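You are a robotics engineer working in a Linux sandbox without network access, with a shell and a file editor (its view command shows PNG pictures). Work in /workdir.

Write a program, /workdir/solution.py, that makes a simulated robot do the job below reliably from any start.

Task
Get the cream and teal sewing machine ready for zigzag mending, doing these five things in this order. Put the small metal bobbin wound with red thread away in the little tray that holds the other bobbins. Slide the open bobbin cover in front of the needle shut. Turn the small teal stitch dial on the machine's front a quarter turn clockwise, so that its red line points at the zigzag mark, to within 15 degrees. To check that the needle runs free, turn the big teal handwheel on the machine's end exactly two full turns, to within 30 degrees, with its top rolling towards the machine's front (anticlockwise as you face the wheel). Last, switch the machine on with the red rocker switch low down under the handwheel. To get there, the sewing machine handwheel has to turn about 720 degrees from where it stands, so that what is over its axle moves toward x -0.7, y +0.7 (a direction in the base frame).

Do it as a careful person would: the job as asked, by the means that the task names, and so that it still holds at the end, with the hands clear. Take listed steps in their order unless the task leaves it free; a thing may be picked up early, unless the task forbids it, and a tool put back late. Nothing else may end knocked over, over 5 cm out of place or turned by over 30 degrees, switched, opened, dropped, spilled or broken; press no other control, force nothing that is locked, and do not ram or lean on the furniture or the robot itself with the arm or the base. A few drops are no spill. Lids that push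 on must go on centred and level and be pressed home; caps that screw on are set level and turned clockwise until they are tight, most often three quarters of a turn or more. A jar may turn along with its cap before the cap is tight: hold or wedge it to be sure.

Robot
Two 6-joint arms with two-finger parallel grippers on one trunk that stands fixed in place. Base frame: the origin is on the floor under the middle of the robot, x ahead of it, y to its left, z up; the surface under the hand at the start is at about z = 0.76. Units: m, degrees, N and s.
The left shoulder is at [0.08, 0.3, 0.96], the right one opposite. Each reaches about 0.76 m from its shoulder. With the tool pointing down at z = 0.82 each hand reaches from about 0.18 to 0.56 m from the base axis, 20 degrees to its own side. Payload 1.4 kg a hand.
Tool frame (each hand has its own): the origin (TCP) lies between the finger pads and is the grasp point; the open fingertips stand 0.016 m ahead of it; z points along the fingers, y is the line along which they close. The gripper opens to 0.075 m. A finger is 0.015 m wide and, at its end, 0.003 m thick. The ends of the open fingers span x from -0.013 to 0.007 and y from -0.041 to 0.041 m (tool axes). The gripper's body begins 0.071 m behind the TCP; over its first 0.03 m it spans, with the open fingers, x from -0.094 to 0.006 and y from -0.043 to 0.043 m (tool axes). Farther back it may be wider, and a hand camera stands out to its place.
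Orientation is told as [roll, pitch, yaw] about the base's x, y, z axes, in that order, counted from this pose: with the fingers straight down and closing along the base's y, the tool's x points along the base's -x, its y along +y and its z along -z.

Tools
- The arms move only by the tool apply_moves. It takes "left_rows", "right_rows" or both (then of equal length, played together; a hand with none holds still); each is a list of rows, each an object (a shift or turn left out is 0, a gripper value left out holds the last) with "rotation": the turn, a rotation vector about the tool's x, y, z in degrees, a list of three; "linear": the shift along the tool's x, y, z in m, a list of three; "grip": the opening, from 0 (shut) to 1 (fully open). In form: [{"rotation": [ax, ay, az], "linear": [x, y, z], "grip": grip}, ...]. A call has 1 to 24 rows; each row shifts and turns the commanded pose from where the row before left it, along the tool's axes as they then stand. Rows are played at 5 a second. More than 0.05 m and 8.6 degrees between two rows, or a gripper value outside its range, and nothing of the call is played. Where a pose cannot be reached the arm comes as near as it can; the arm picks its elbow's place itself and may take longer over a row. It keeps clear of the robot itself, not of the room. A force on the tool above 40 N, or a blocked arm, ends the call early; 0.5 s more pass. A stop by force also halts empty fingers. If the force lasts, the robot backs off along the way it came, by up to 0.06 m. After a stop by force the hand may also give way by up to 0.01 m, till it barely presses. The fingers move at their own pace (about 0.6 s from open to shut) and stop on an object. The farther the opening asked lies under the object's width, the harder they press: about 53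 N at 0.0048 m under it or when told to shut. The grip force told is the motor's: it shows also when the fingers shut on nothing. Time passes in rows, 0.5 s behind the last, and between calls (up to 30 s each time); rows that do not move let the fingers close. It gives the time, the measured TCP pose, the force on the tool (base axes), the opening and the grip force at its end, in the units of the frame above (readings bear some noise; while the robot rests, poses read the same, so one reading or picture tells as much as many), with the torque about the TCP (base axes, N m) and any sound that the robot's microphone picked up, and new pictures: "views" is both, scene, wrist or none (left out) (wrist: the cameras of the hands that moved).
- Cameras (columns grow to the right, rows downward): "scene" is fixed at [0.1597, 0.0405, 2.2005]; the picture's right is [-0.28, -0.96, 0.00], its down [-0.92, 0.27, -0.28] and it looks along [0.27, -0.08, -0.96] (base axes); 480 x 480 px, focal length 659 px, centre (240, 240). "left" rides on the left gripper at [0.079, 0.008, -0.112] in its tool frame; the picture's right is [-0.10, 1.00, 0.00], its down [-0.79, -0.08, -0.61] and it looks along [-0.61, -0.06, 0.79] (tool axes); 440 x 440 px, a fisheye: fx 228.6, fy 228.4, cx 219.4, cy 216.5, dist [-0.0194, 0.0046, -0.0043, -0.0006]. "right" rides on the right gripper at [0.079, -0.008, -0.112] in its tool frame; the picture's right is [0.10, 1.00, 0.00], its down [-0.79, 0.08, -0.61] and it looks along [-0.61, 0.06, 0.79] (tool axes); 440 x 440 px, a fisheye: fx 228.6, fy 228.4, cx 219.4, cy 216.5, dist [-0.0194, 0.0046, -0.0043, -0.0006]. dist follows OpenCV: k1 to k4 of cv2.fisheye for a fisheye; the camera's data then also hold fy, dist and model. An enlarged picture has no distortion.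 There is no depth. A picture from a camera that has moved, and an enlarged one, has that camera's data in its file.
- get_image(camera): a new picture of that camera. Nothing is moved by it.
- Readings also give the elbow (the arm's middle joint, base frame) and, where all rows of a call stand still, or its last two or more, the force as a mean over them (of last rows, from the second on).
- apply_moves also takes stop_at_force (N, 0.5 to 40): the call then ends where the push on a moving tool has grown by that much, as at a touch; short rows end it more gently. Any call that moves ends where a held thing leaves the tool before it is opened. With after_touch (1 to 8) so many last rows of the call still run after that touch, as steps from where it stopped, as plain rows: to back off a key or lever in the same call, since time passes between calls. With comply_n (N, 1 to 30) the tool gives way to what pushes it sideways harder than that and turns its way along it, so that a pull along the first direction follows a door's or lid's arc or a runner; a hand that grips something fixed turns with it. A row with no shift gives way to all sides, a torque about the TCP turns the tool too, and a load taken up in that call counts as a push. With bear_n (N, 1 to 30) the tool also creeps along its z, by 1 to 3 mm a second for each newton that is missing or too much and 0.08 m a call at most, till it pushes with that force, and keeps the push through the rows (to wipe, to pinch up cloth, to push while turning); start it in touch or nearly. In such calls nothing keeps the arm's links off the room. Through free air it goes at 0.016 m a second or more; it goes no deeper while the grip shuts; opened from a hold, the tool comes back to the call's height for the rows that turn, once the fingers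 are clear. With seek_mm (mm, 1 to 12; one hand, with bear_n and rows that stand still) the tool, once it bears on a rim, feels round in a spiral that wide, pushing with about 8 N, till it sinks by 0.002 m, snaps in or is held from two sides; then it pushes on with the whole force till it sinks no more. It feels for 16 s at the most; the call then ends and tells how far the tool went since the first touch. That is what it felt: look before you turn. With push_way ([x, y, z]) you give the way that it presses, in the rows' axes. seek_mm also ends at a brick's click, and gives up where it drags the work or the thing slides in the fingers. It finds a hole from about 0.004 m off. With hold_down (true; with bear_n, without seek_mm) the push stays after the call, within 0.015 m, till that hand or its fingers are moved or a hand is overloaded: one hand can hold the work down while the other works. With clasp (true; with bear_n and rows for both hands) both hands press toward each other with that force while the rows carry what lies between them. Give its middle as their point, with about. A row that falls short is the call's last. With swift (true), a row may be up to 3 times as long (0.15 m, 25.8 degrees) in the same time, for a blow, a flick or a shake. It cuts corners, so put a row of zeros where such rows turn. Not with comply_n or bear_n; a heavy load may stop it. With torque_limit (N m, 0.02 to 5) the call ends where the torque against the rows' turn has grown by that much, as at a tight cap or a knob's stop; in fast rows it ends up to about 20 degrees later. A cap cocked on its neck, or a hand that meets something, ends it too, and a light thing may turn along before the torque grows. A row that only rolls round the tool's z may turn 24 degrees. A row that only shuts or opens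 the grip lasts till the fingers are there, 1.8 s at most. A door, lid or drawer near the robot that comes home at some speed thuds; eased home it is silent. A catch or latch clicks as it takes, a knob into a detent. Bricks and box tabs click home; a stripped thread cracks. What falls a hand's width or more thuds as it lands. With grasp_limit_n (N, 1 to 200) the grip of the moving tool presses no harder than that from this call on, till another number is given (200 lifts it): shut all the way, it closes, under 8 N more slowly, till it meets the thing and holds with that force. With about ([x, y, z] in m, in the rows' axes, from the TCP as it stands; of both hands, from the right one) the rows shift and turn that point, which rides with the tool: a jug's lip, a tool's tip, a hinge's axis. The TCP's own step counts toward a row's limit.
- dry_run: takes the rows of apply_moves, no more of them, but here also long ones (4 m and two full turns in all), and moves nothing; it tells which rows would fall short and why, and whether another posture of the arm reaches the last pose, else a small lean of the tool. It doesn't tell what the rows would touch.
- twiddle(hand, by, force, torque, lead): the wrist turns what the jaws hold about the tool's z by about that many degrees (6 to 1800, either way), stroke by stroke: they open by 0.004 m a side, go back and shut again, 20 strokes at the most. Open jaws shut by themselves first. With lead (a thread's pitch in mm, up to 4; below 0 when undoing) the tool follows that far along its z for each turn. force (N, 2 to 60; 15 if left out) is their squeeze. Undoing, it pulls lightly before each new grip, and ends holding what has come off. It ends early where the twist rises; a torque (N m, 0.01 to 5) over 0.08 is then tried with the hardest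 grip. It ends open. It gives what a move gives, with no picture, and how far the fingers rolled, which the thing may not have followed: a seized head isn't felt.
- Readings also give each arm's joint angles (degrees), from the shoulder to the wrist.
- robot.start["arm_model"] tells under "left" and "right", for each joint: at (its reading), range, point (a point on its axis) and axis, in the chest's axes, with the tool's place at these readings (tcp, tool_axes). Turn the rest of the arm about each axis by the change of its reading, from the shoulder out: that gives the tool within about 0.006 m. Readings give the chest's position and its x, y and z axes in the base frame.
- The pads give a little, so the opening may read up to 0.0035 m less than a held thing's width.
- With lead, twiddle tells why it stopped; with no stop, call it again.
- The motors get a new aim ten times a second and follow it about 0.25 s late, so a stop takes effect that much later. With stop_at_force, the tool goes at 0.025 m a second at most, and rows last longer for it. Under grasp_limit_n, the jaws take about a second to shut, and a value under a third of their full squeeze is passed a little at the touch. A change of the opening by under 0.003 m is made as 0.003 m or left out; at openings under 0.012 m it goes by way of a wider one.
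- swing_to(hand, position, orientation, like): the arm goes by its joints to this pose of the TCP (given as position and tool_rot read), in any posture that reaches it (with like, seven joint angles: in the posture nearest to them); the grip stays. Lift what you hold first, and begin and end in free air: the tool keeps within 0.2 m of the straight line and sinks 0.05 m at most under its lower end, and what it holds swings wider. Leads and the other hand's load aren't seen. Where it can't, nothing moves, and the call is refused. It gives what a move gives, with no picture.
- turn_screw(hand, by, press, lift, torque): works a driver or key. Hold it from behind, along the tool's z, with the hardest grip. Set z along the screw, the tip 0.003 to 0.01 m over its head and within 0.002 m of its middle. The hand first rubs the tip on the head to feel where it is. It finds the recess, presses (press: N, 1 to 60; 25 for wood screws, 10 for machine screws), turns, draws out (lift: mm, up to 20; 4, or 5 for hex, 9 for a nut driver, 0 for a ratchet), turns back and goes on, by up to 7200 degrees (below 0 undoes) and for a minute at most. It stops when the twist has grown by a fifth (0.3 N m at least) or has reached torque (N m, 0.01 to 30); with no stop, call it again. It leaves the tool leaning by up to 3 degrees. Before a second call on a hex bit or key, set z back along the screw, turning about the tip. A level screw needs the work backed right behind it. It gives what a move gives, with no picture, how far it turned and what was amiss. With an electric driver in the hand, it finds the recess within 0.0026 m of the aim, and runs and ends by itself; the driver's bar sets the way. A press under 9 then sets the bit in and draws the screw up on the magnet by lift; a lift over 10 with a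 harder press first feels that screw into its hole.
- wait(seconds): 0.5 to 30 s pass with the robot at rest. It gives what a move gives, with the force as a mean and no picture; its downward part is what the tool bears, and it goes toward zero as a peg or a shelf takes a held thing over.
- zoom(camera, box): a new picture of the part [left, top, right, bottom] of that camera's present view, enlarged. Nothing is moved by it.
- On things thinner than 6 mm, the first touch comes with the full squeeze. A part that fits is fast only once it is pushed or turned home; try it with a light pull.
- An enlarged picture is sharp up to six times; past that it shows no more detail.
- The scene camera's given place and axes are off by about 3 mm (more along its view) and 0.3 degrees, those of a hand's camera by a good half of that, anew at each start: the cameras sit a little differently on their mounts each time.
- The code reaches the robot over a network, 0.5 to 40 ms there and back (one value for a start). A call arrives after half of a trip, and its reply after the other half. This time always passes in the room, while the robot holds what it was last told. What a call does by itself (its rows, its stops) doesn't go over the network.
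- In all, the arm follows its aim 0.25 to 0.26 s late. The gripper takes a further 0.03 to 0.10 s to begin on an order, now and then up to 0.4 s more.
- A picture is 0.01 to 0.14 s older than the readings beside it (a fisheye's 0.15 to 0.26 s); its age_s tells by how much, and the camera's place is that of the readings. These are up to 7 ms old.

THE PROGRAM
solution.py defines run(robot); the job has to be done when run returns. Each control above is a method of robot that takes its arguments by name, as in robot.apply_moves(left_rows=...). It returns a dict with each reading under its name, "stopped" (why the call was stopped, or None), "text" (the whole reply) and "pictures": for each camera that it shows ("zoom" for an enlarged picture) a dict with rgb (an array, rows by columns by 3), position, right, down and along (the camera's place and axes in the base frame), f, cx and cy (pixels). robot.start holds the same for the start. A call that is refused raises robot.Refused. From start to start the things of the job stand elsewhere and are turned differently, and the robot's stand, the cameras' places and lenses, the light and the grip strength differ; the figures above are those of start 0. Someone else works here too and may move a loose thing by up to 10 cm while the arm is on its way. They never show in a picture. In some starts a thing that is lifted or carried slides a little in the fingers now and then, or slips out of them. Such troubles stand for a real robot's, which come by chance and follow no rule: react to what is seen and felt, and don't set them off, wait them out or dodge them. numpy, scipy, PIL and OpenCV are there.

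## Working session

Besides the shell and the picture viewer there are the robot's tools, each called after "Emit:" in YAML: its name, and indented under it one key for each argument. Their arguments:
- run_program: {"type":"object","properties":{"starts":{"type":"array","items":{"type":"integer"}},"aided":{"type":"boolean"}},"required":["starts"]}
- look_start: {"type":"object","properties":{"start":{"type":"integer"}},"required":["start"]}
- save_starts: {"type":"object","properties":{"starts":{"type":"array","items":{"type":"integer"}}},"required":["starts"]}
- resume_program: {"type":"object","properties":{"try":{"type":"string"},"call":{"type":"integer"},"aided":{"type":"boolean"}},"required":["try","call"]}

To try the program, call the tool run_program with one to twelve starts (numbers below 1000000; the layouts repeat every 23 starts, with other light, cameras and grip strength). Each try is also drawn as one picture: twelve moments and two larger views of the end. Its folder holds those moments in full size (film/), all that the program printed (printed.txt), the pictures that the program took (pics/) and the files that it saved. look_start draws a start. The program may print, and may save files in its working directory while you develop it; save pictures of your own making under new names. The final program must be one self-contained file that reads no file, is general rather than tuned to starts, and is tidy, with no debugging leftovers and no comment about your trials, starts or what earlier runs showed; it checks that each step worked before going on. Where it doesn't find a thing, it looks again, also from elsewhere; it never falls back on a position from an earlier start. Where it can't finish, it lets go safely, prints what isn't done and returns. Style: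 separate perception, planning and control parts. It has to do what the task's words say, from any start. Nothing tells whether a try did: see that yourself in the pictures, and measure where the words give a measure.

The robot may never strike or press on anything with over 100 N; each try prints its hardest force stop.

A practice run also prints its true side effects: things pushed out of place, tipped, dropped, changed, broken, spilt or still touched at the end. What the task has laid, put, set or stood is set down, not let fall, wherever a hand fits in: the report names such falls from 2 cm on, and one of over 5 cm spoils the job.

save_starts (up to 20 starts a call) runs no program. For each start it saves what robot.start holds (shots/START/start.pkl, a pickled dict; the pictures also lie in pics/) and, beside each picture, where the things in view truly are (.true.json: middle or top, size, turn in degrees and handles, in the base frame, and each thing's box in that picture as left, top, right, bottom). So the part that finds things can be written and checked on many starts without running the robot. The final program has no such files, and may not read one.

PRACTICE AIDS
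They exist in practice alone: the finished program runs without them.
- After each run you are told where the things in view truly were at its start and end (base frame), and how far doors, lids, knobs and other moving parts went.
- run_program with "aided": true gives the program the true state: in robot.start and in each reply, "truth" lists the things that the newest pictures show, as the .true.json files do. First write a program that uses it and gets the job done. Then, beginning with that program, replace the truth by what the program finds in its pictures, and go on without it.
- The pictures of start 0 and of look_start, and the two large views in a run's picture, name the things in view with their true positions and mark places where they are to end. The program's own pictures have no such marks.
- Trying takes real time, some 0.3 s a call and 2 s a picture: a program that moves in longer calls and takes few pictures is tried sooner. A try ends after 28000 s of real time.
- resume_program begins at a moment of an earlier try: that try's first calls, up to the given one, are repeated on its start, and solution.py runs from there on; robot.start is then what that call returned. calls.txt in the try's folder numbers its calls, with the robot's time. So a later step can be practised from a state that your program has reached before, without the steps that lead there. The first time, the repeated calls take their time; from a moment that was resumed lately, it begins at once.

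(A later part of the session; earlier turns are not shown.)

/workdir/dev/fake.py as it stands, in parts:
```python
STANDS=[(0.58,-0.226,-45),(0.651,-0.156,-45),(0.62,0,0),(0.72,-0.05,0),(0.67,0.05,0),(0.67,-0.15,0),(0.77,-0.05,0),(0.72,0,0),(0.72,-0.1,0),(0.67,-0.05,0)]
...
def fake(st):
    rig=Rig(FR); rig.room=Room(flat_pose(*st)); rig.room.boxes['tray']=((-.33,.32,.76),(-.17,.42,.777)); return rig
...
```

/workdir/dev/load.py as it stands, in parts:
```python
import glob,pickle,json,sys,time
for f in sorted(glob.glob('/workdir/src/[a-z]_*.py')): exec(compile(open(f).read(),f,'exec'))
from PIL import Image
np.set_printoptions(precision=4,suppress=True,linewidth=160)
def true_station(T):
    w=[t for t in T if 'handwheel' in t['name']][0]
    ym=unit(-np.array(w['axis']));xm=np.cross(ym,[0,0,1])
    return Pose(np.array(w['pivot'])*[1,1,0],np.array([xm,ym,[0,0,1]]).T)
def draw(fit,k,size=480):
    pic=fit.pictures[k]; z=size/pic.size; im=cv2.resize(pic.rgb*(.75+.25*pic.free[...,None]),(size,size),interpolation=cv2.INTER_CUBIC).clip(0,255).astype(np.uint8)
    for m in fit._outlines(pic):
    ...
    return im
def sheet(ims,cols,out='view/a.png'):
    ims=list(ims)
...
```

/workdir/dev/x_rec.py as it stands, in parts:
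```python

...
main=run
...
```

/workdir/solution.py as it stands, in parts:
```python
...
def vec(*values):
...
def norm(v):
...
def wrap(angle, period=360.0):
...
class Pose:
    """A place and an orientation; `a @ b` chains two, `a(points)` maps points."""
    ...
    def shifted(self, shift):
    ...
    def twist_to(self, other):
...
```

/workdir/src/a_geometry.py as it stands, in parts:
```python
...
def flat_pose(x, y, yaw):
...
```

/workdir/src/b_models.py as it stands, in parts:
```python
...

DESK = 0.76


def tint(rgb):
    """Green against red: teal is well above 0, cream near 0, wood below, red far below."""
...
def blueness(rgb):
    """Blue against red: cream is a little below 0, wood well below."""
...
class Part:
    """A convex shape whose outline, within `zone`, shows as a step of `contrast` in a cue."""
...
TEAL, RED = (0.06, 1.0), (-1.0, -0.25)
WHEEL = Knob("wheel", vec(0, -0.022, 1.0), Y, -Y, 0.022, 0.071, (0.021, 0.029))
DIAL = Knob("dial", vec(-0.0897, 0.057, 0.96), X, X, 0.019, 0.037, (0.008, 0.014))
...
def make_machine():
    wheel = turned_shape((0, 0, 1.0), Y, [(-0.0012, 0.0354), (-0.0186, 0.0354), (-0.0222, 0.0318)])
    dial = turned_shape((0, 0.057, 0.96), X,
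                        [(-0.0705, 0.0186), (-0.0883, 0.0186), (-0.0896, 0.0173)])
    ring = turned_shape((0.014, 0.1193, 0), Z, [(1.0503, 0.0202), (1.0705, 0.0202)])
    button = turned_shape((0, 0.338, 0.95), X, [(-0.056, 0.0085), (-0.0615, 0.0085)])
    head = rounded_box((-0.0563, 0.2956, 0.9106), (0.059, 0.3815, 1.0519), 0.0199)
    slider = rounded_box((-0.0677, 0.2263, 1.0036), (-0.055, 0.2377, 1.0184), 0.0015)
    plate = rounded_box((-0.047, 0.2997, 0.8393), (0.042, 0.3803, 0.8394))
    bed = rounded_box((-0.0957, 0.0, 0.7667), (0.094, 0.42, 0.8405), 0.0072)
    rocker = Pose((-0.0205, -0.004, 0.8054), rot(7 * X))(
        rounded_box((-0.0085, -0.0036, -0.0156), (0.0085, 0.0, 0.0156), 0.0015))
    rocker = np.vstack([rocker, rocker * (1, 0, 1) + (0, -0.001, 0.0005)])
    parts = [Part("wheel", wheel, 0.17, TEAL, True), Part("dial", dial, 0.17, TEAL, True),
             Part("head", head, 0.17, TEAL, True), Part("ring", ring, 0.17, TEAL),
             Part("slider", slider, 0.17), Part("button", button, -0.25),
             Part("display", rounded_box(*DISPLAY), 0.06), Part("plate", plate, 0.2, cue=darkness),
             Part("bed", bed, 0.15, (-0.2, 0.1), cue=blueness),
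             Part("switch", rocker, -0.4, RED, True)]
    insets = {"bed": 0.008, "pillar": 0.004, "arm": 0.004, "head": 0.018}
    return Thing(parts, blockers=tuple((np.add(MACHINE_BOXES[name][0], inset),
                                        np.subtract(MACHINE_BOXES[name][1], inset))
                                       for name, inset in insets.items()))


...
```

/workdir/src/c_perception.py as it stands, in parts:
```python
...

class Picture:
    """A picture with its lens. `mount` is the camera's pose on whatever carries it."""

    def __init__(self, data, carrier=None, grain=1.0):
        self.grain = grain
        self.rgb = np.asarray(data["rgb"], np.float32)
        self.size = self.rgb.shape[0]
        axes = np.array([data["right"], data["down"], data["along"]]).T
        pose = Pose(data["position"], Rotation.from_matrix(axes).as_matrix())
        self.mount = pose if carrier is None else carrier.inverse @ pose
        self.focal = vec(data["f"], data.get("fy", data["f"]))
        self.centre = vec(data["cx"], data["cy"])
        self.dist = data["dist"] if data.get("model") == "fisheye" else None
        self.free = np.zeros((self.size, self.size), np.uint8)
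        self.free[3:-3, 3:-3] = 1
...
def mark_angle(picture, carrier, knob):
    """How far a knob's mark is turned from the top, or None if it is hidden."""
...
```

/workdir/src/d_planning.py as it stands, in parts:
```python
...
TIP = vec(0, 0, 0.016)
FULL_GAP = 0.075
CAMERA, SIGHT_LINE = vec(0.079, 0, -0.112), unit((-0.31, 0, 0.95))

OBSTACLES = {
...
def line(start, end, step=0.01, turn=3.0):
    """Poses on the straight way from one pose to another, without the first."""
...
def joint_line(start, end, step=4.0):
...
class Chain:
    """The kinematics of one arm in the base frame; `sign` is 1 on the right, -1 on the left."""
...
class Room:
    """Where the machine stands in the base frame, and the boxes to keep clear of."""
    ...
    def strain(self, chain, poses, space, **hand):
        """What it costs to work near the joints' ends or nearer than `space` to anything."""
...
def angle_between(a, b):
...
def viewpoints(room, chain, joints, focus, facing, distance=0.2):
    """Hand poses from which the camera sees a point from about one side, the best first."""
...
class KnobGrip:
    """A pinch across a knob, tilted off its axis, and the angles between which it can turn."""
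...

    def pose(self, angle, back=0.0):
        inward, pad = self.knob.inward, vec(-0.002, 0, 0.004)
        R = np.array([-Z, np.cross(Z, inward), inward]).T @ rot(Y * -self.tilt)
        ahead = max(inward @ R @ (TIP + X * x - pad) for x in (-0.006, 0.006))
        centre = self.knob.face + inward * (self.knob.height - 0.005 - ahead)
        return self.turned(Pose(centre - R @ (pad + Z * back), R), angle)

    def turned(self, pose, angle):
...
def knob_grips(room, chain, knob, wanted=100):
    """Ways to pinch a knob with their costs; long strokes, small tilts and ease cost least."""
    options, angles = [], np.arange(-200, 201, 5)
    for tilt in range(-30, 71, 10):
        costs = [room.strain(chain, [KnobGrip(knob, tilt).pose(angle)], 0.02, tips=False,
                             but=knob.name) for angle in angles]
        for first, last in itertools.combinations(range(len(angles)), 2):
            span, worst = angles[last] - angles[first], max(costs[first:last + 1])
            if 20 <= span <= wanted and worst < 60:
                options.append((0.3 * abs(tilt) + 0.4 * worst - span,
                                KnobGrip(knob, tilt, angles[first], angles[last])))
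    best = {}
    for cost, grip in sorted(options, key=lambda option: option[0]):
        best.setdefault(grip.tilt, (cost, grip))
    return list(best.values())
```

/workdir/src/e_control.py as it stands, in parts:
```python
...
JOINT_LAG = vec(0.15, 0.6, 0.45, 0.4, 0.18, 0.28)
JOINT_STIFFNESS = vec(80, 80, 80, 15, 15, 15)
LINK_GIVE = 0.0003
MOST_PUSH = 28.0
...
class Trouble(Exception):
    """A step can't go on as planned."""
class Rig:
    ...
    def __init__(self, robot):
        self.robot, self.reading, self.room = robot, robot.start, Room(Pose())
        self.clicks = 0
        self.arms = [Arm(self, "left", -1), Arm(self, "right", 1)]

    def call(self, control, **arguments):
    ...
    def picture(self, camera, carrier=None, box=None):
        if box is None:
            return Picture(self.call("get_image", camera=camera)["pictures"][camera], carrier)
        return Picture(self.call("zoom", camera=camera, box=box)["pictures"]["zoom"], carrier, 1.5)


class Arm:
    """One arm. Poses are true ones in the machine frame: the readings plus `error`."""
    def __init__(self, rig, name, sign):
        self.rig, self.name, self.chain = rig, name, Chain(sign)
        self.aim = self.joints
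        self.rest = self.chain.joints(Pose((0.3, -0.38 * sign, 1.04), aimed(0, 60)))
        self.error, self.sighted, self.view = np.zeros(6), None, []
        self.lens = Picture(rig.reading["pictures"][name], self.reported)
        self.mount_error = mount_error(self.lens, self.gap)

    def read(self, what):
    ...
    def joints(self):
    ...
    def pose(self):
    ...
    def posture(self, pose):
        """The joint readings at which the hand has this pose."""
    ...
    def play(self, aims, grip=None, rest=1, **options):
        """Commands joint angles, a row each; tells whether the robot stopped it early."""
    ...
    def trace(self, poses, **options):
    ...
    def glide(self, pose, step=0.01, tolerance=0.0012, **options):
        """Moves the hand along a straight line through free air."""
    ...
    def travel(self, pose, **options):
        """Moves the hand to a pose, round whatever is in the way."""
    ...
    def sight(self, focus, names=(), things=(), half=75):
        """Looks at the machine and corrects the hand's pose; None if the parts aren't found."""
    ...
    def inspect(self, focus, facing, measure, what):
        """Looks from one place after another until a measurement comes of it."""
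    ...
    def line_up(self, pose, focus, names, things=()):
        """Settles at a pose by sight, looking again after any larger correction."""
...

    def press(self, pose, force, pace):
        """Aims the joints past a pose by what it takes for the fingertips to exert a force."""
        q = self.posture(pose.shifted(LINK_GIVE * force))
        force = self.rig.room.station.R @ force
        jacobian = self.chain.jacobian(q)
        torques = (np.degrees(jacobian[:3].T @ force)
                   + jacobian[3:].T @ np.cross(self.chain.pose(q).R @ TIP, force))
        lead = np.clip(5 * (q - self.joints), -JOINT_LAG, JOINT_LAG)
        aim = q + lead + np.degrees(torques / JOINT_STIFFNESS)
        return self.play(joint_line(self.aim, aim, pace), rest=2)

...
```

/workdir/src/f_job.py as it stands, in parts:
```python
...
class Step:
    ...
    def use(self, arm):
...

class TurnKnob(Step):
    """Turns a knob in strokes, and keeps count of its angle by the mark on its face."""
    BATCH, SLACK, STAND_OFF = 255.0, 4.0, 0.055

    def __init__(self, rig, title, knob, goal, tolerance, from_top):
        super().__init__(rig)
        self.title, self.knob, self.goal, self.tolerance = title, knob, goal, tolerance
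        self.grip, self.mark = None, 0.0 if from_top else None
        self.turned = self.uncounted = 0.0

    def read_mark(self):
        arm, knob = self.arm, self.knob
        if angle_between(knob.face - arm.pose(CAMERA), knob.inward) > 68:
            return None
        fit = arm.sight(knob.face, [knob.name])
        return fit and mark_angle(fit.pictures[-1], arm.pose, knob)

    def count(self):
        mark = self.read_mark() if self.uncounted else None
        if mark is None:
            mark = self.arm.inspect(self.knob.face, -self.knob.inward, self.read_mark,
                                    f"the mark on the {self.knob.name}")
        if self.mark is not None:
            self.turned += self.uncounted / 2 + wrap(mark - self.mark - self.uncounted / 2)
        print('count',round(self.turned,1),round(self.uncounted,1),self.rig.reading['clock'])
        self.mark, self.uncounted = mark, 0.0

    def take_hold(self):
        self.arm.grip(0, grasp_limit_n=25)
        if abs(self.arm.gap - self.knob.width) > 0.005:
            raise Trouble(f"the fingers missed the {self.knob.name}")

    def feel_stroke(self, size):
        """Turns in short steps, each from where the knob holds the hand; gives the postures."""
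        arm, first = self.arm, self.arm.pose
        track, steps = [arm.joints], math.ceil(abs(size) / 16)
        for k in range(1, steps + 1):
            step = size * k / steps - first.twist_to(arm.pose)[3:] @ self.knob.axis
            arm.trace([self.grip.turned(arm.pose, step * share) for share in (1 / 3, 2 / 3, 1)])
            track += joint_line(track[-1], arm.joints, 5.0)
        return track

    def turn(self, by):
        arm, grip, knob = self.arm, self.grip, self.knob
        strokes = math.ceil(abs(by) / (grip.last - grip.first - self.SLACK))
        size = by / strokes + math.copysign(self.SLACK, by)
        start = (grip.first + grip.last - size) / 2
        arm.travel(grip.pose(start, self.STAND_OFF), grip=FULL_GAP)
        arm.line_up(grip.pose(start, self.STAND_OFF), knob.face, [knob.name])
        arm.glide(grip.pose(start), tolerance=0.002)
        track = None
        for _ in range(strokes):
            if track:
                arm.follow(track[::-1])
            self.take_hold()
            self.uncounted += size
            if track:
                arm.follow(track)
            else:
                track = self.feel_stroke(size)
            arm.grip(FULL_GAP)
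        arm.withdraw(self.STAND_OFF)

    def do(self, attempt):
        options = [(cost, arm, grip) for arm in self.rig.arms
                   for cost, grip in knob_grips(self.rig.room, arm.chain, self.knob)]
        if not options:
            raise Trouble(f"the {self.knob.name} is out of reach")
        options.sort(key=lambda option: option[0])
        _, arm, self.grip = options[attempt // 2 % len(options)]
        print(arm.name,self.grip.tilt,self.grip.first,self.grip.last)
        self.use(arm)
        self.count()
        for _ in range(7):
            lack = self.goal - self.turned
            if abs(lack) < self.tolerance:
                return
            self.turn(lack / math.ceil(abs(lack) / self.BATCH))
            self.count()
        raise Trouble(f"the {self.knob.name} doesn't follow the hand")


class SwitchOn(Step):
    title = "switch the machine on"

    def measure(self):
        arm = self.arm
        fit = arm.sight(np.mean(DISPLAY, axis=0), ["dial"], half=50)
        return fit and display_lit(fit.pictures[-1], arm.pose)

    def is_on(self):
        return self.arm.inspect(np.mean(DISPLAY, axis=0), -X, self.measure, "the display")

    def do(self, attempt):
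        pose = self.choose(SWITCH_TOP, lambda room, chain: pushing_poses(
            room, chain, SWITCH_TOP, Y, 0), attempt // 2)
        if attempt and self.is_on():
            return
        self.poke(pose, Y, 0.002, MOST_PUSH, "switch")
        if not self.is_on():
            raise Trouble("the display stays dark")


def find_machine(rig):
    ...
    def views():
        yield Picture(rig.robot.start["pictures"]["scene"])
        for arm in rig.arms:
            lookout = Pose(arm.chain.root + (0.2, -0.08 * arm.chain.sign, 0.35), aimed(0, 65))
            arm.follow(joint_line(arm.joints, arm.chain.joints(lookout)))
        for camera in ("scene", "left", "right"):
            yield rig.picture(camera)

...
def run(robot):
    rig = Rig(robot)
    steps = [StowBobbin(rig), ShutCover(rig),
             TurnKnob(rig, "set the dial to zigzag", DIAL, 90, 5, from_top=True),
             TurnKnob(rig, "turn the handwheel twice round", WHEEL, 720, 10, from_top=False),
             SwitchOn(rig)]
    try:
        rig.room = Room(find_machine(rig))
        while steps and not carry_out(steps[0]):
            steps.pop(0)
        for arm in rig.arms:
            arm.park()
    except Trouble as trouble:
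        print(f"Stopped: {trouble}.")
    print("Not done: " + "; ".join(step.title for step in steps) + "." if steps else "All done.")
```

View /workdir/view/a.png

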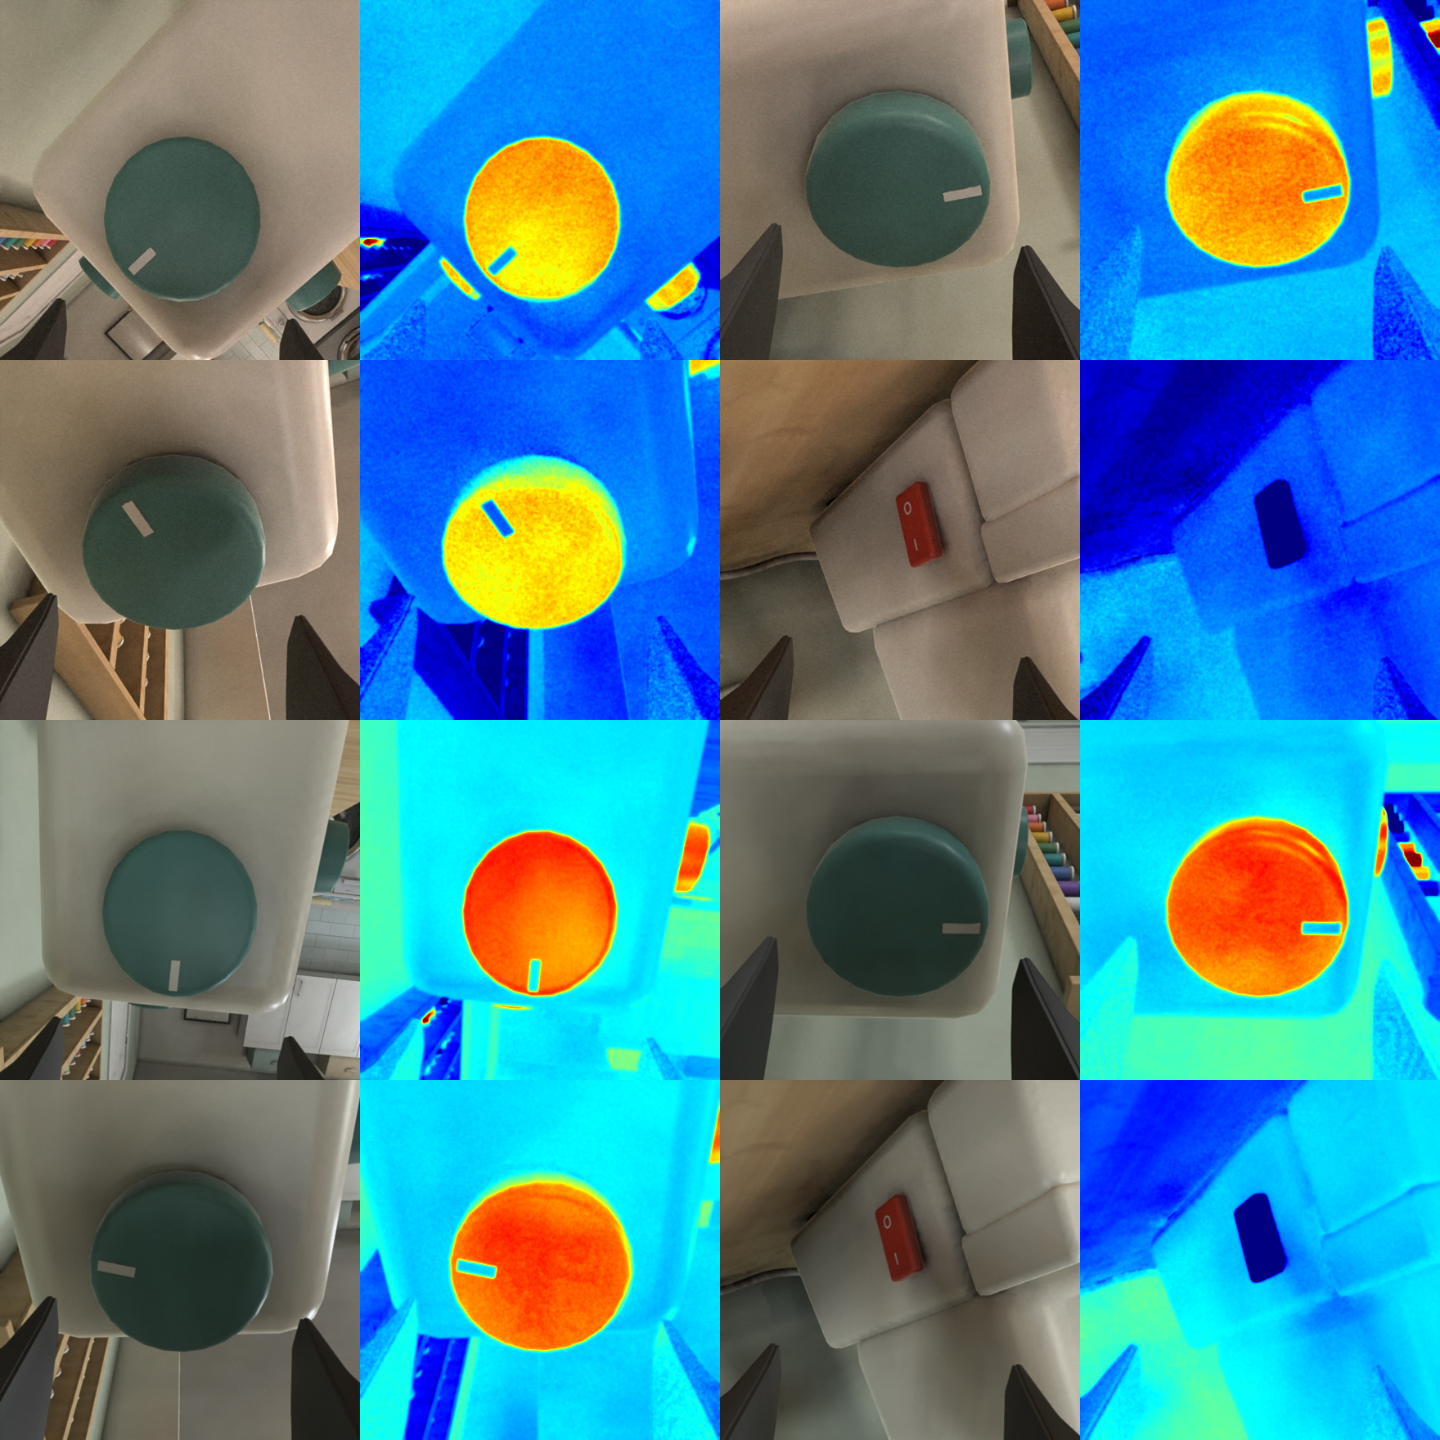

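```bash
cd /workdir && ls shots | tr '\n' ' '; cat dev/t_scene.py | head -40; cat > dev/t_tint.py <<'EOF'
exec(open('/workdir/dev/load.py').read())
for d in sorted(glob.glob('shots/*'),key=lambda s:int(s.split('/')[-1])):
    S=pickle.load(open(d+'/start.pkl','rb')); out=[]
    for cam in ('scene','left','right'):
        rgb=np.asarray(S['pictures'][cam]['rgb'],np.float32); b=cv2.GaussianBlur(rgb,(0,0),1.5)
        t=tint(b); wood=(t<-0.05)&(t>-0.25)&(blueness(b)<-0.15)
        out.append('%s wood %.3f %.3f br %3.0f'%(cam,np.median(t[wood]),np.median(blueness(b)[wood]),np.median(b[wood])))
    print(d,*out)
EOF
python dev/t_tint.py
```

```text
0 1 10 11 12 13 14 15 16 17 18 19 2 20 21 22 3 4 5 6 7 8 9 exec(open('/workdir/dev/load.py').read())
for s in range(23):
    st=pickle.load(open(f'shots/{s}/start.pkl','rb')); T=true_station(json.load(open(f'shots/{s}/pics/000_scene.true.json'))['things'])
    pic=Picture(st['pictures']['scene']); t=time.time(); g=guess_machine(pic)
    machine = replace(make_machine(), pose=g, slack=(0.02, 0.02, 0, 0, 0, 4))
    fit = Fit([pic], Thing([], slack=(0, 0, 0.004, 0, 0, 0)), [machine]).search(10); m=fit.pose(machine)
    print(s,((g.p-T.p)*1000).round(),round(g.yaw-T.yaw),((m.p-T.p)*1000).round(1),round(m.yaw-T.yaw,2),round(time.time()-t,1),' '.join(f'{n}:{fit.support(n)[0]}/{fit.support(n)[1]:.2f}' for n in('head','ring','wheel','dial','slider','bed')))
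shots/0 scene wood -0.096 -0.245 br 124 left wood -0.082 -0.206 br 135 right wood -0.096 -0.230 br 105
shots/1 scene wood -0.097 -0.248 br  99 left wood -0.097 -0.251 br 145 right wood -0.121 -0.283 br 104
shots/2 scene wood -0.102 -0.268 br  96 left wood -0.095 -0.258 br 104 right wood -0.098 -0.262 br  95
shots/3 scene wood -0.074 -0.219 br 126 left wood -0.074 -0.204 br 120 right wood -0.070 -0.195 br  97
shots/4 scene wood -0.087 -0.255 br 136 left wood -0.086 -0.233 br 126 right wood -0.101 -0.260 br 124
shots/5 scene wood -0.105 -0.249 br 149 left wood -0.080 -0.216 br 163 right wood -0.096 -0.231 br 122
shots/6 scene wood -0.113 -0.269 br 137 left wood -0.120 -0.271 br 134 right wood -0.136 -0.284 br 118
shots/7 scene wood -0.106 -0.267 br 116 left wood -0.086 -0.257 br 139 right wood -0.088 -0.249 br 116
shots/8 scene wood -0.110 -0.275 br 104 left wood -0.117 -0.298 br 112 right wood -0.114 -0.285 br 111
shots/9 scene wood -0.089 -0.226 br 101 left wood -0.077 -0.212 br 111 right wood -0.076 -0.203 br  91
shots/10 scene wood -0.093 -0.256 br 111 left wood -0.107 -0.279 br 119 right wood -0.099 -0.254 br 127
shots/11 scene wood -0.091 -0.242 br 121 left wood -0.087 -0.203 br 118 right wood -0.096 -0.235 br  92
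shots/12 scene wood -0.091 -0.231 br 100 left wood -0.087 -0.229 br 117 right wood -0.088 -0.226 br 107
shots/13 scene wood -0.113 -0.275 br 109 left wood -0.114 -0.275 br 108 right wood -0.124 -0.293 br 102
shots/14 scene wood -0.118 -0.285 br 114 left wood -0.092 -0.258 br 124 right wood -0.128 -0.286 br 112
shots/15 scene wood -0.127 -0.281 br 110 left wood -0.084 -0.229 br 113 right wood -0.099 -0.250 br 116
shots/16 scene wood -0.102 -0.258 br 106 left wood -0.078 -0.220 br 105 right wood -0.102 -0.246 br  88
shots/17 scene wood -0.100 -0.260 br 118 left wood -0.084 -0.226 br 100 right wood -0.098 -0.250 br  89
shots/18 scene wood -0.093 -0.246 br 111 left wood -0.114 -0.262 br 134 right wood -0.110 -0.270 br 101
shots/19 scene wood -0.098 -0.252 br 121 left wood -0.090 -0.226 br 108 right wood -0.079 -0.214 br  94
shots/20 scene wood -0.108 -0.245 br 101 left wood -0.082 -0.216 br 112 right wood -0.115 -0.260 br 104
shots/21 scene wood -0.075 -0.229 br 108 left wood -0.109 -0.271 br 126 right wood -0.102 -0.268 br 111
shots/22 scene wood -0.080 -0.245 br 111 left wood -0.082 -0.235 br 118 right wood -0.091 -0.254 br 101
```

```bash
cd /workdir && cp -r src dev/src_015 && python - <<'EOF'
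import re
def sub(path, old, new, n=1):
    s=open(path).read(); assert s.count(old)>=1, (path, old); open(path,'w').write(s.replace(old,new) if n==0 else s.replace(old,new,n))
B,C,D,E,F=['src/'+n for n in('b_models.py','c_perception.py','d_planning.py','e_control.py','f_job.py')]
# wheel: leave the base rim out
sub(B,'''    parts = [Part("wheel", wheel, 0.17, TEAL, True), Part("dial", dial, 0.17, TEAL, True),
''','''    parts = [Part("wheel", wheel, 0.17, TEAL, True, zone=((-1, -1, 0), (1, -0.003, 2))),
             Part("dial", dial, 0.17, TEAL, True),
''')
# colour balance
sub(B,'''DESK = 0.76
''','''DESK = 0.76
WOOD = vec(1.25, 1.0, 0.73)
''')
sub(C,'''class Picture:
    """A picture with its lens. `mount` is the camera's pose on whatever carries it."""

    def __init__(self, data, carrier=None, grain=1.0):
        self.grain = grain
        self.rgb = np.asarray(data["rgb"], np.float32)
''','''def colour_gains(data):
    """Gains that take out a camera's colour cast, from a picture that shows the wooden desk."""
    rgb = cv2.GaussianBlur(np.asarray(data["rgb"], np.float32), (0, 0), 1.5)
    wood = rgb[(np.abs(tint(rgb) + 0.14) < 0.11) & (blueness(rgb) < -0.14)]
    if len(wood) < 2000:
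        return np.ones(3)
    return WOOD / np.median(wood / (wood[:, 1:2] + 1e-6), axis=0)


class Picture:
    """A picture with its lens. `mount` is the camera's pose on whatever carries it."""

    def __init__(self, data, gains=1.0, carrier=None, grain=1.0):
        self.grain = grain
        self.rgb = (np.asarray(data["rgb"]) * gains).astype(np.float32)
''')
sub(E,'''        self.clicks = 0
''','''        self.clicks = 0
        self.gains = {name: colour_gains(data) for name, data in robot.start["pictures"].items()}
''')
sub(E,'''        if box is None:
            return Picture(self.call("get_image", camera=camera)["pictures"][camera], carrier)
        return Picture(self.call("zoom", camera=camera, box=box)["pictures"]["zoom"], carrier, 1.5)
''','''        if box is None:
            data, grain = self.call("get_image", camera=camera)["pictures"][camera], 1.0
        else:
            data, grain = self.call("zoom", camera=camera, box=box)["pictures"]["zoom"], 1.5
        return Picture(data, self.gains[camera], carrier, grain)
''')
sub(E,'''Picture(rig.reading["pictures"][name], self.reported)''','''Picture(rig.reading["pictures"][name], carrier=self.reported)''')
sub(F,'''yield Picture(rig.robot.start["pictures"]["scene"])''','''yield Picture(rig.robot.start["pictures"]["scene"], rig.gains["scene"])''')

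# knob grips: stand off along the axis
sub(D,'''    def pose(self, angle, back=0.0):
''','''    def pose(self, angle, off=0.0):
        """The hand's pose at an angle, drawn off the knob by some way along its axis."""
''')
sub(D,'''(self.knob.height - 0.005 - ahead)
        return self.turned(Pose(centre - R @ (pad + Z * back), R), angle)''','''(self.knob.height - 0.005 - ahead - off)
        return self.turned(Pose(centre - R @ pad, R), angle)''')
sub(D,'''        costs = [room.strain(chain, [KnobGrip(knob, tilt).pose(angle)], 0.02, tips=False,
                             but=knob.name) for angle in angles]
''','''        grip = KnobGrip(knob, tilt)
        costs = [room.strain(chain, [grip.pose(angle), grip.pose(angle, STAND_OFF)], 0.02,
                             tips=False, but=knob.name) for angle in angles]
''')
sub(D,'''KnobGrip(knob, tilt, angles[first], angles[last])''','''replace(grip, first=angles[first], last=angles[last])''')
sub(D,'''FULL_GAP = 0.075
''','''FULL_GAP = 0.075
STAND_OFF = 0.04
''')
s=open(F).read()
a=s.index('class TurnKnob'); b=s.index('class SwitchOn')
s=s[:a]+'''class TurnKnob(Step):
    """Turns a knob in strokes, and keeps count of its angle by the mark on its face."""
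    BATCH, SLACK = 255.0, 2.0

    def __init__(self, rig, title, knob, goal, tolerance, from_top):
        super().__init__(rig)
        self.title, self.knob, self.goal, self.tolerance = title, knob, goal, tolerance
        self.grip, self.mark = None, 0.0 if from_top else None
        self.turned = self.uncounted = 0.0

    def read_mark(self):
        fit = self.arm.sight(self.knob.face, [self.knob.name])
        return fit and mark_angle(fit.pictures[-1], self.arm.pose, self.knob)

    def count(self):
        mark = self.arm.inspect(self.knob.face, -self.knob.inward, self.read_mark,
                                f"the mark on the {self.knob.name}")
        if self.mark is not None:
            self.turned += self.uncounted / 2 + wrap(mark - self.mark - self.uncounted / 2)
        debug('count', round(self.turned, 1), round(self.uncounted, 1), self.rig.reading['clock'])
        self.mark, self.uncounted = mark, 0.0

    def take_hold(self, angle):
        arm, knob, stand_off = self.arm, self.knob, self.grip.pose(angle, STAND_OFF)
        arm.travel(stand_off, grip=FULL_GAP)
        arm.line_up(stand_off, knob.face, [knob.name])
        arm.glide(self.grip.pose(angle), tolerance=0.002)
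        before = arm.tip
        arm.grip(0, grasp_limit_n=25)
        debug(' hold', arm.gap, ((before - self.grip.pose(angle)(TIP)) * 1e3).round(1), ((arm.tip - before) * 1e3).round(1))
        if abs(arm.gap - knob.width) > 0.005:
            raise Trouble(f"the fingers missed the {knob.name}")

    def stroke(self, size):
        """Turns in short steps, each from where the knob holds the hand."""
        arm, first, steps = self.arm, self.arm.pose, math.ceil(abs(size) / 16)
        self.uncounted += size
        for k in range(1, steps + 1):
            step = size * k / steps - first.twist_to(arm.pose)[3:] @ self.knob.axis
            arm.trace([self.grip.turned(arm.pose, step * share) for share in (1 / 3, 2 / 3, 1)])

    def turn(self, by):
        grip = self.grip
        strokes = math.ceil(abs(by) / (grip.last - grip.first - self.SLACK))
        size = by / strokes + math.copysign(self.SLACK, by)
        for _ in range(strokes):
            self.take_hold((grip.first + grip.last - size) / 2)
            self.stroke(size)
            self.let_go()

    def do(self, attempt):
        options = [(cost, arm, grip) for arm in self.rig.arms
                   for cost, grip in knob_grips(self.rig.room, arm.chain, self.knob)]
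        if not options:
            raise Trouble(f"the {self.knob.name} is out of reach")
        options.sort(key=lambda option: option[0])
        _, arm, self.grip = options[attempt // 2 % len(options)]
        debug(arm.name, self.grip.tilt, self.grip.first, self.grip.last)
        self.use(arm)
        self.count()
        for _ in range(7):
            lack = self.goal - self.turned
            if abs(lack) < self.tolerance:
                return
            self.turn(lack / math.ceil(abs(lack) / self.BATCH))
            self.count()
        raise Trouble(f"the {self.knob.name} doesn't follow the hand")

    def let_go(self):
        """Opens, and leaves the knob along its axis so as not to drag it round."""
        arm = self.arm
        if arm:
            arm.grip(FULL_GAP)
            if norm(arm.tip - self.knob.face) < STAND_OFF:
                arm.trace(line(arm.pose, arm.pose.shifted(-self.knob.inward * STAND_OFF)))


'''+s[b:]
s=s.replace('DIAL, 90, 5,','DIAL, 90, 7,').replace('WHEEL, 720, 10,','WHEEL, 720, 12,')
# mark debug prints
s=re.sub(r"print\('", "debug('", s); open(F,'w').write(s)
for P in (C,E):
    s=open(P).read(); s=re.sub(r"print\('", "debug('", s); open(P,'w').write(s)

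s=open(E).read(); a=s.index('    def press(self')
s=s[:a]+'''    def press(self, pose, force, lead, pace):
        """Aims the joints past a pose by what it takes for the fingertips to exert a force."""
        q = self.posture(pose.shifted(LINK_GIVE * force))
        force = self.rig.room.station.R @ force
        jacobian = self.chain.jacobian(q)
        torques = (np.degrees(jacobian[:3].T @ force)
                   + jacobian[3:].T @ np.cross(self.chain.pose(q).R @ TIP, force))
        aim = q + lead + np.degrees(torques / JOINT_STIFFNESS)
        return self.play(joint_line(self.aim, aim, pace), rest=2)

    def push(self, pose, way, travel, surplus):
        """Pushes along a way, harder while it sticks, up to a click or `surplus` N at its end."""
        force, limit, clicks = 0.0, MOST_PUSH, self.rig.clicks
        gone, lead = way @ (self.tip - pose(TIP)), self.aim - self.joints
        for _ in range(60):
            before, step = gone, 0.004 if 0 < gone < travel - 0.008 else 0.002
            stopped = self.press(pose.shifted(way * (gone + step)), way * force, lead, 0.3)
            ahead = way @ (self.tip - pose(TIP))
            gone = ahead - LINK_GIVE * force
            debug('  N', round(force,1), ((self.tip - pose(TIP)) * 1e3).round(1), lead.round(1))
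            if gone > travel - 0.004:
                limit = min(limit, force + surplus)
            if stopped or self.rig.clicks > clicks or force >= limit or gone > travel + 0.008:
                break
            astray = self.posture(pose.shifted(way * ahead)) - self.joints
            lead = np.clip(lead + astray, -2 * JOINT_LAG - 0.3, 2 * JOINT_LAG + 0.3)
            stuck = np.clip(1 - (gone - before) / step, -1, 1)
            force = float(np.clip(force + stuck * (1.2 + 0.15 * force), 0, limit))
        self.press(pose.shifted(way * (gone - 0.008)), way * 0.0, 0.0, 1.0)
'''
open(E,'w').write(s)
EOF
cat > dev/mk.sh <<'EOF'
#!/bin/bash
# mk.sh experiment.py -> solution.py ; with no arguments: the final file, without debug lines
cd /workdir
if [ $# = 0 ]; then cat src/[a-z]_*.py | grep -v -E "^\s*debug\(|# DEBUG$" > solution.py
else (cat src/[a-z]_*.py; echo; echo "debug = print"; cat "$@") > solution.py; fi
python -c "import ast;ast.parse(open('solution.py').read())"
EOF
sed -i '2i debug=print' dev/load.py; head -5 dev/load.py; cat dev/t_plan2.py; sed -i "s/pic=Picture(st\['pictures'\]\['scene'\])/pic=Picture(st['pictures']['scene'],colour_gains(st['pictures']['scene']))/" dev/t_scene.py; python dev/t_scene.py
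```

```text
import glob,pickle,json,sys,time
debug=print
for f in sorted(glob.glob('/workdir/src/[a-z]_*.py')): exec(compile(open(f).read(),f,'exec'))
from PIL import Image
np.set_printoptions(precision=4,suppress=True,linewidth=160)
exec(open('/workdir/dev/load.py').read()); exec(open('dev/fake.py').read())
tray=flat_pose(-.25,.37,0); goal=vec(-.266,.356,.764)
for st in STANDS:
    room=Room(flat_pose(*st)); out=[]
    for foot in((-.22,.23),(-.25,.30),(-.15,.22),(-.33,.25),(-.24,.14),(-.15,.38)):
        L=pinching_axes(room,Chain(-1),vec(*foot,.76),goal,tray,.038)
        out.append(L and (angles_of(L[0])[:2],round(min(joint_margin(Chain(-1).joints(room.station@pinch_at(p,L[0]))) for p in(vec(*foot,.76),goal))),len(L)))
    P=TAB_SHUT-X*.042
    print(st,out,[angles_of(p.R) for p in pushing_poses(room,Chain(-1),P,X,.042,'cover')[:2]])
0 [ 14. -13.   0.] 6 [ 0.6 -3.5  0. ] 0.19 0.6 head:29/0.88 ring:19/0.79 wheel:18/1.00 dial:17/0.89 slider:8/0.89 bed:23/0.79
1 [ 4. -2.  0.] 0 [ 3.1 -1.4  0. ] -0.05 0.6 head:18/0.64 ring:32/0.94 wheel:28/1.00 dial:24/0.92 slider:9/0.75 bed:26/0.81
2 [15. -5.  0.] 6 [ 1.  -4.5  0. ] -0.11 0.6 head:29/0.85 ring:19/0.68 wheel:21/1.00 dial:23/1.00 slider:10/1.00 bed:24/0.80
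3 [-6. -3.  0.] 0 [-5.4 -5.1  0. ] -0.13 0.6 head:23/0.72 ring:19/0.73 wheel:10/0.50 dial:10/0.83 slider:9/1.00 bed:34/0.77
4 [ 12. -13.   0.] 3 [-4.8 -3.6  0. ] -0.02 0.6 head:28/0.88 ring:20/0.71 wheel:13/0.62 dial:22/1.00 slider:8/0.80 bed:25/0.86
5 [12. -9.  0.] 0 [ 2.9 -5.5  0. ] -0.32 0.6 head:21/0.68 ring:20/0.80 wheel:11/0.55 dial:18/0.95 slider:7/0.78 bed:31/0.84
6 [  1. -17.   0.] 3 [  0.9 -10.4   0. ] -0.25 0.6 head:27/0.84 ring:24/0.89 wheel:10/0.50 dial:19/0.90 slider:9/0.90 bed:24/0.83
7 [18.  8.  0.] 3 [5.9 5.8 0. ] 0.07 0.6 head:30/0.88 ring:17/0.71 wheel:17/1.00 dial:17/0.89 slider:7/0.78 bed:17/0.65
8 [ 2. -2.  0.] 0 [ 3.3 -0.1  0. ] -0.3 0.6 head:27/0.87 ring:23/0.79 wheel:21/0.91 dial:21/0.95 slider:8/0.80 bed:23/0.82
9 [14.  6.  0.] 3 [2.5 2.7 0. ] -0.34 0.6 head:30/0.91 ring:19/0.68 wheel:21/1.00 dial:19/0.90 slider:6/0.60 bed:21/0.75
10 [10.  4.  0.] 3 [-1.7  2.9  0. ] -0.39 0.6 head:30/0.94 ring:23/0.85 wheel:17/0.85 dial:20/0.95 slider:7/0.70 bed:21/0.75
11 [ 6. -3.  0.] 0 [ 2.4 -2.2  0. ] -0.12 0.6 head:24/0.77 ring:19/0.73 wheel:13/0.65 dial:10/0.83 slider:8/0.89 bed:34/0.77
12 [14.  6.  0.] 3 [2.3 2.2 0. ] -0.26 0.6 head:27/0.84 ring:20/0.74 wheel:13/0.65 dial:17/0.85 slider:9/0.90 bed:21/0.75
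13 [10.  2.  0.] 3 [-2.4  0.   0. ] -0.07 0.6 head:30/0.91 ring:19/0.73 wheel:20/1.00 dial:19/0.95 slider:7/0.78 bed:22/0.79
14 [ 2. -4.  0.] 0 [0.9 0.7 0. ] -0.24 0.6 head:10/0.77 ring:24/0.71 wheel:26/1.00 dial:12/1.00 slider:8/1.00 bed:27/0.79
15 [  9. -11.   0.] 6 [-3.8  5.7  0. ] 0.24 0.6 head:29/0.88 ring:25/0.93 wheel:17/0.85 dial:19/0.90 slider:6/0.60 bed:24/0.86
16 [10. -2.  0.] 3 [ 3.1 -5.4  0. ] 0.43 0.6 head:29/0.88 ring:22/0.79 wheel:19/0.90 dial:20/0.91 slider:7/0.70 bed:22/0.79
17 [  1. -17.   0.] 3 [-1.2 -8.3  0. ] -0.09 0.6 head:28/0.88 ring:19/0.79 wheel:18/0.95 dial:18/0.95 slider:7/0.78 bed:23/0.79
18 [8. 0. 0.] 3 [-1.2  3.7  0. ] 0.02 0.6 head:23/0.74 ring:29/0.85 wheel:27/1.00 dial:25/1.00 slider:8/0.67 bed:25/0.89
19 [13. -5.  0.] 3 [2.7 0.8 0. ] -0.14 0.6 head:26/0.81 ring:21/0.75 wheel:6/0.30 dial:20/0.95 slider:6/0.60 bed:21/0.72
20 [-2. -8.  0.] 0 [-4.7 -5.6  0. ] -0.01 0.6 head:22/0.71 ring:19/0.76 wheel:20/1.00 dial:18/0.95 slider:6/0.67 bed:24/0.83
21 [2. 0. 0.] 0 [-0.6 -1.3  0. ] -0.12 0.6 head:17/0.59 ring:30/0.88 wheel:28/1.00 dial:22/0.85 slider:7/0.58 bed:25/0.78
22 [10.  2.  0.] 3 [-1.8  1.2  0. ] -0.22 0.6 head:22/0.71 ring:26/0.76 wheel:27/1.00 dial:25/1.00 slider:6/0.50 bed:25/0.89
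```

```bash
cd /workdir && cat dev/fake.py | head -30; cat > dev/t_knob.py <<'EOF'
exec(open('/workdir/dev/load.py').read()); exec(open('dev/fake.py').read())
for st in STANDS:
    room=Room(flat_pose(*st)); t=time.time()
    for knob in (DIAL,WHEEL):
        o=sorted([(c,s,g) for s in(-1,1) for c,g in knob_grips(room,Chain(s),knob)],key=lambda o:o[0])
        ch=Chain(o[0][1]); V=viewpoints(room,ch,ch.joints(room.station@o[0][2].pose(o[0][2].last,.04)),knob.face,-knob.inward)
        print(st,knob.name,[(round(c),s,g.tilt,int(g.first),int(g.last)) for c,s,g in o[:3]],'slants',[round(angle_between(knob.inward,v.R@SIGHT_LINE)) for v in V])
    print(round(time.time()-t,1))
EOF
python dev/t_knob.py
```

```text
STANDS=[(0.58,-0.226,-45),(0.651,-0.156,-45),(0.62,0,0),(0.72,-0.05,0),(0.67,0.05,0),(0.67,-0.15,0),(0.77,-0.05,0),(0.72,0,0),(0.72,-0.1,0),(0.67,-0.05,0)]
class FR:
    start=pickle.load(open('shots/0/start.pkl','rb'))
def fake(st):
    rig=Rig(FR); rig.room=Room(flat_pose(*st)); rig.room.boxes['tray']=((-.33,.32,.76),(-.17,.42,.777)); return rig
def angles_of(R):
    z=R[:,2]; az=math.degrees(math.atan2(z[1],z[0])); dip=math.degrees(math.asin(np.clip(-z[2],-1,1))); 
    return tuple(int(round(a)) for a in (az,dip,Pose(R=aimed(az,dip).T@R).yaw))
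(0.58, -0.226, -45) dial [(-100, -1, 0, -100, 0), (-97, -1, -10, -100, 0), (-97, -1, 10, -100, 0)] slants [3, 3, 3, 3]
(0.58, -0.226, -45) wheel [(-100, 1, 0, -100, 0), (-97, 1, -10, -95, 5), (-94, 1, -20, -50, 50)] slants [3, 3, 3, 13]
1.1
(0.651, -0.156, -45) dial [(-100, -1, 0, -100, 0), (-97, -1, -10, -100, 0), (-97, -1, 10, -100, 0)] slants [3, 3, 3, 3]
(0.651, -0.156, -45) wheel [(-100, 1, 0, -100, 0), (-97, 1, -10, -95, 5), (-97, 1, 10, -105, -5)] slants [3, 3, 3, 13]
1.1
(0.62, 0, 0) dial [(-100, -1, 0, -55, 45), (-100, 1, 0, -100, 0), (-97, -1, -10, -75, 25)] slants [3, 3, 3, 3]
(0.62, 0, 0) wheel [(-96, 1, -10, 15, 115), (-96, 1, 10, -120, -20), (-91, 1, 20, -140, -40)] slants [3, 3, 15, 27]
1.1
(0.72, -0.05, 0) dial [(-100, -1, 0, -100, 0), (-100, 1, 0, -100, 0), (-97, -1, -10, -100, 0)] slants [3, 3, 3, 3]
(0.72, -0.05, 0) wheel [(-62, 1, -30, 55, 135), (-58, 1, -20, 60, 130), (-54, 1, 60, -125, -50)] slants [3, 13, 27, 35]
1.0
(0.67, 0.05, 0) dial [(-100, -1, 0, -65, 35), (-100, 1, 0, -100, 0), (-97, -1, -10, -80, 20)] slants [3, 3, 3, 3]
(0.67, 0.05, 0) wheel [(-74, 1, -30, 45, 140), (-73, 1, -20, 45, 135), (-68, 1, 40, -130, -45)] slants [3, 3, 23, 27]
1.0
(0.67, -0.15, 0) dial [(-100, -1, 0, -100, 0), (-100, 1, 0, -100, 0), (-97, -1, -10, -100, 0)] slants [3, 3, 3, 3]
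(0.67, -0.15, 0) wheel [(-54, 1, -30, 40, 110), (-54, 1, 40, -130, -60), (-53, 1, 30, -120, -55)] slants [12, 21, 23, 35]
1.0
(0.77, -0.05, 0) dial [(-100, -1, 0, -100, 0), (-100, 1, 0, -100, 0), (-97, -1, -10, -100, 0)] slants [3, 3, 3, 3]
(0.77, -0.05, 0) wheel [(-15, 1, 70, -110, -65), (-6, 1, -30, 80, 105), (-3, 1, 60, -100, -70)] slants [3, 21, 35, 27]
1.0
(0.72, 0, 0) dial [(-100, -1, 0, -100, 0), (-100, 1, 0, -100, 0), (-97, -1, -10, -100, 0)] slants [3, 3, 3, 3]
(0.72, 0, 0) wheel [(-55, 1, -30, 60, 130), (-49, 1, -20, 65, 125), (-45, 1, 60, -120, -55)] slants [3, 13, 27, 35]
1.0
(0.72, -0.1, 0) dial [(-100, -1, 0, -100, 0), (-100, 1, 0, -100, 0), (-97, -1, -10, -100, 0)] slants [3, 3, 3, 3]
(0.72, -0.1, 0) wheel [(-62, 1, -30, 55, 135), (-56, 1, -20, 60, 125), (-51, 1, 60, -125, -50)] slants [3, 17, 27, 35]
1.0
(0.67, -0.05, 0) dial [(-100, -1, 0, -100, 0), (-100, 1, 0, -100, 0), (-97, -1, -10, -95, 5)] slants [3, 3, 3, 3]
(0.67, -0.05, 0) wheel [(-90, 1, -10, 40, 140), (-75, 1, -20, 40, 125), (-73, 1, 30, -130, -40)] slants [3, 3, 23, 27]
1.0
```

```bash
cd /workdir && dev/mk.sh dev/x_rec.py
```

```text
(no output)
```

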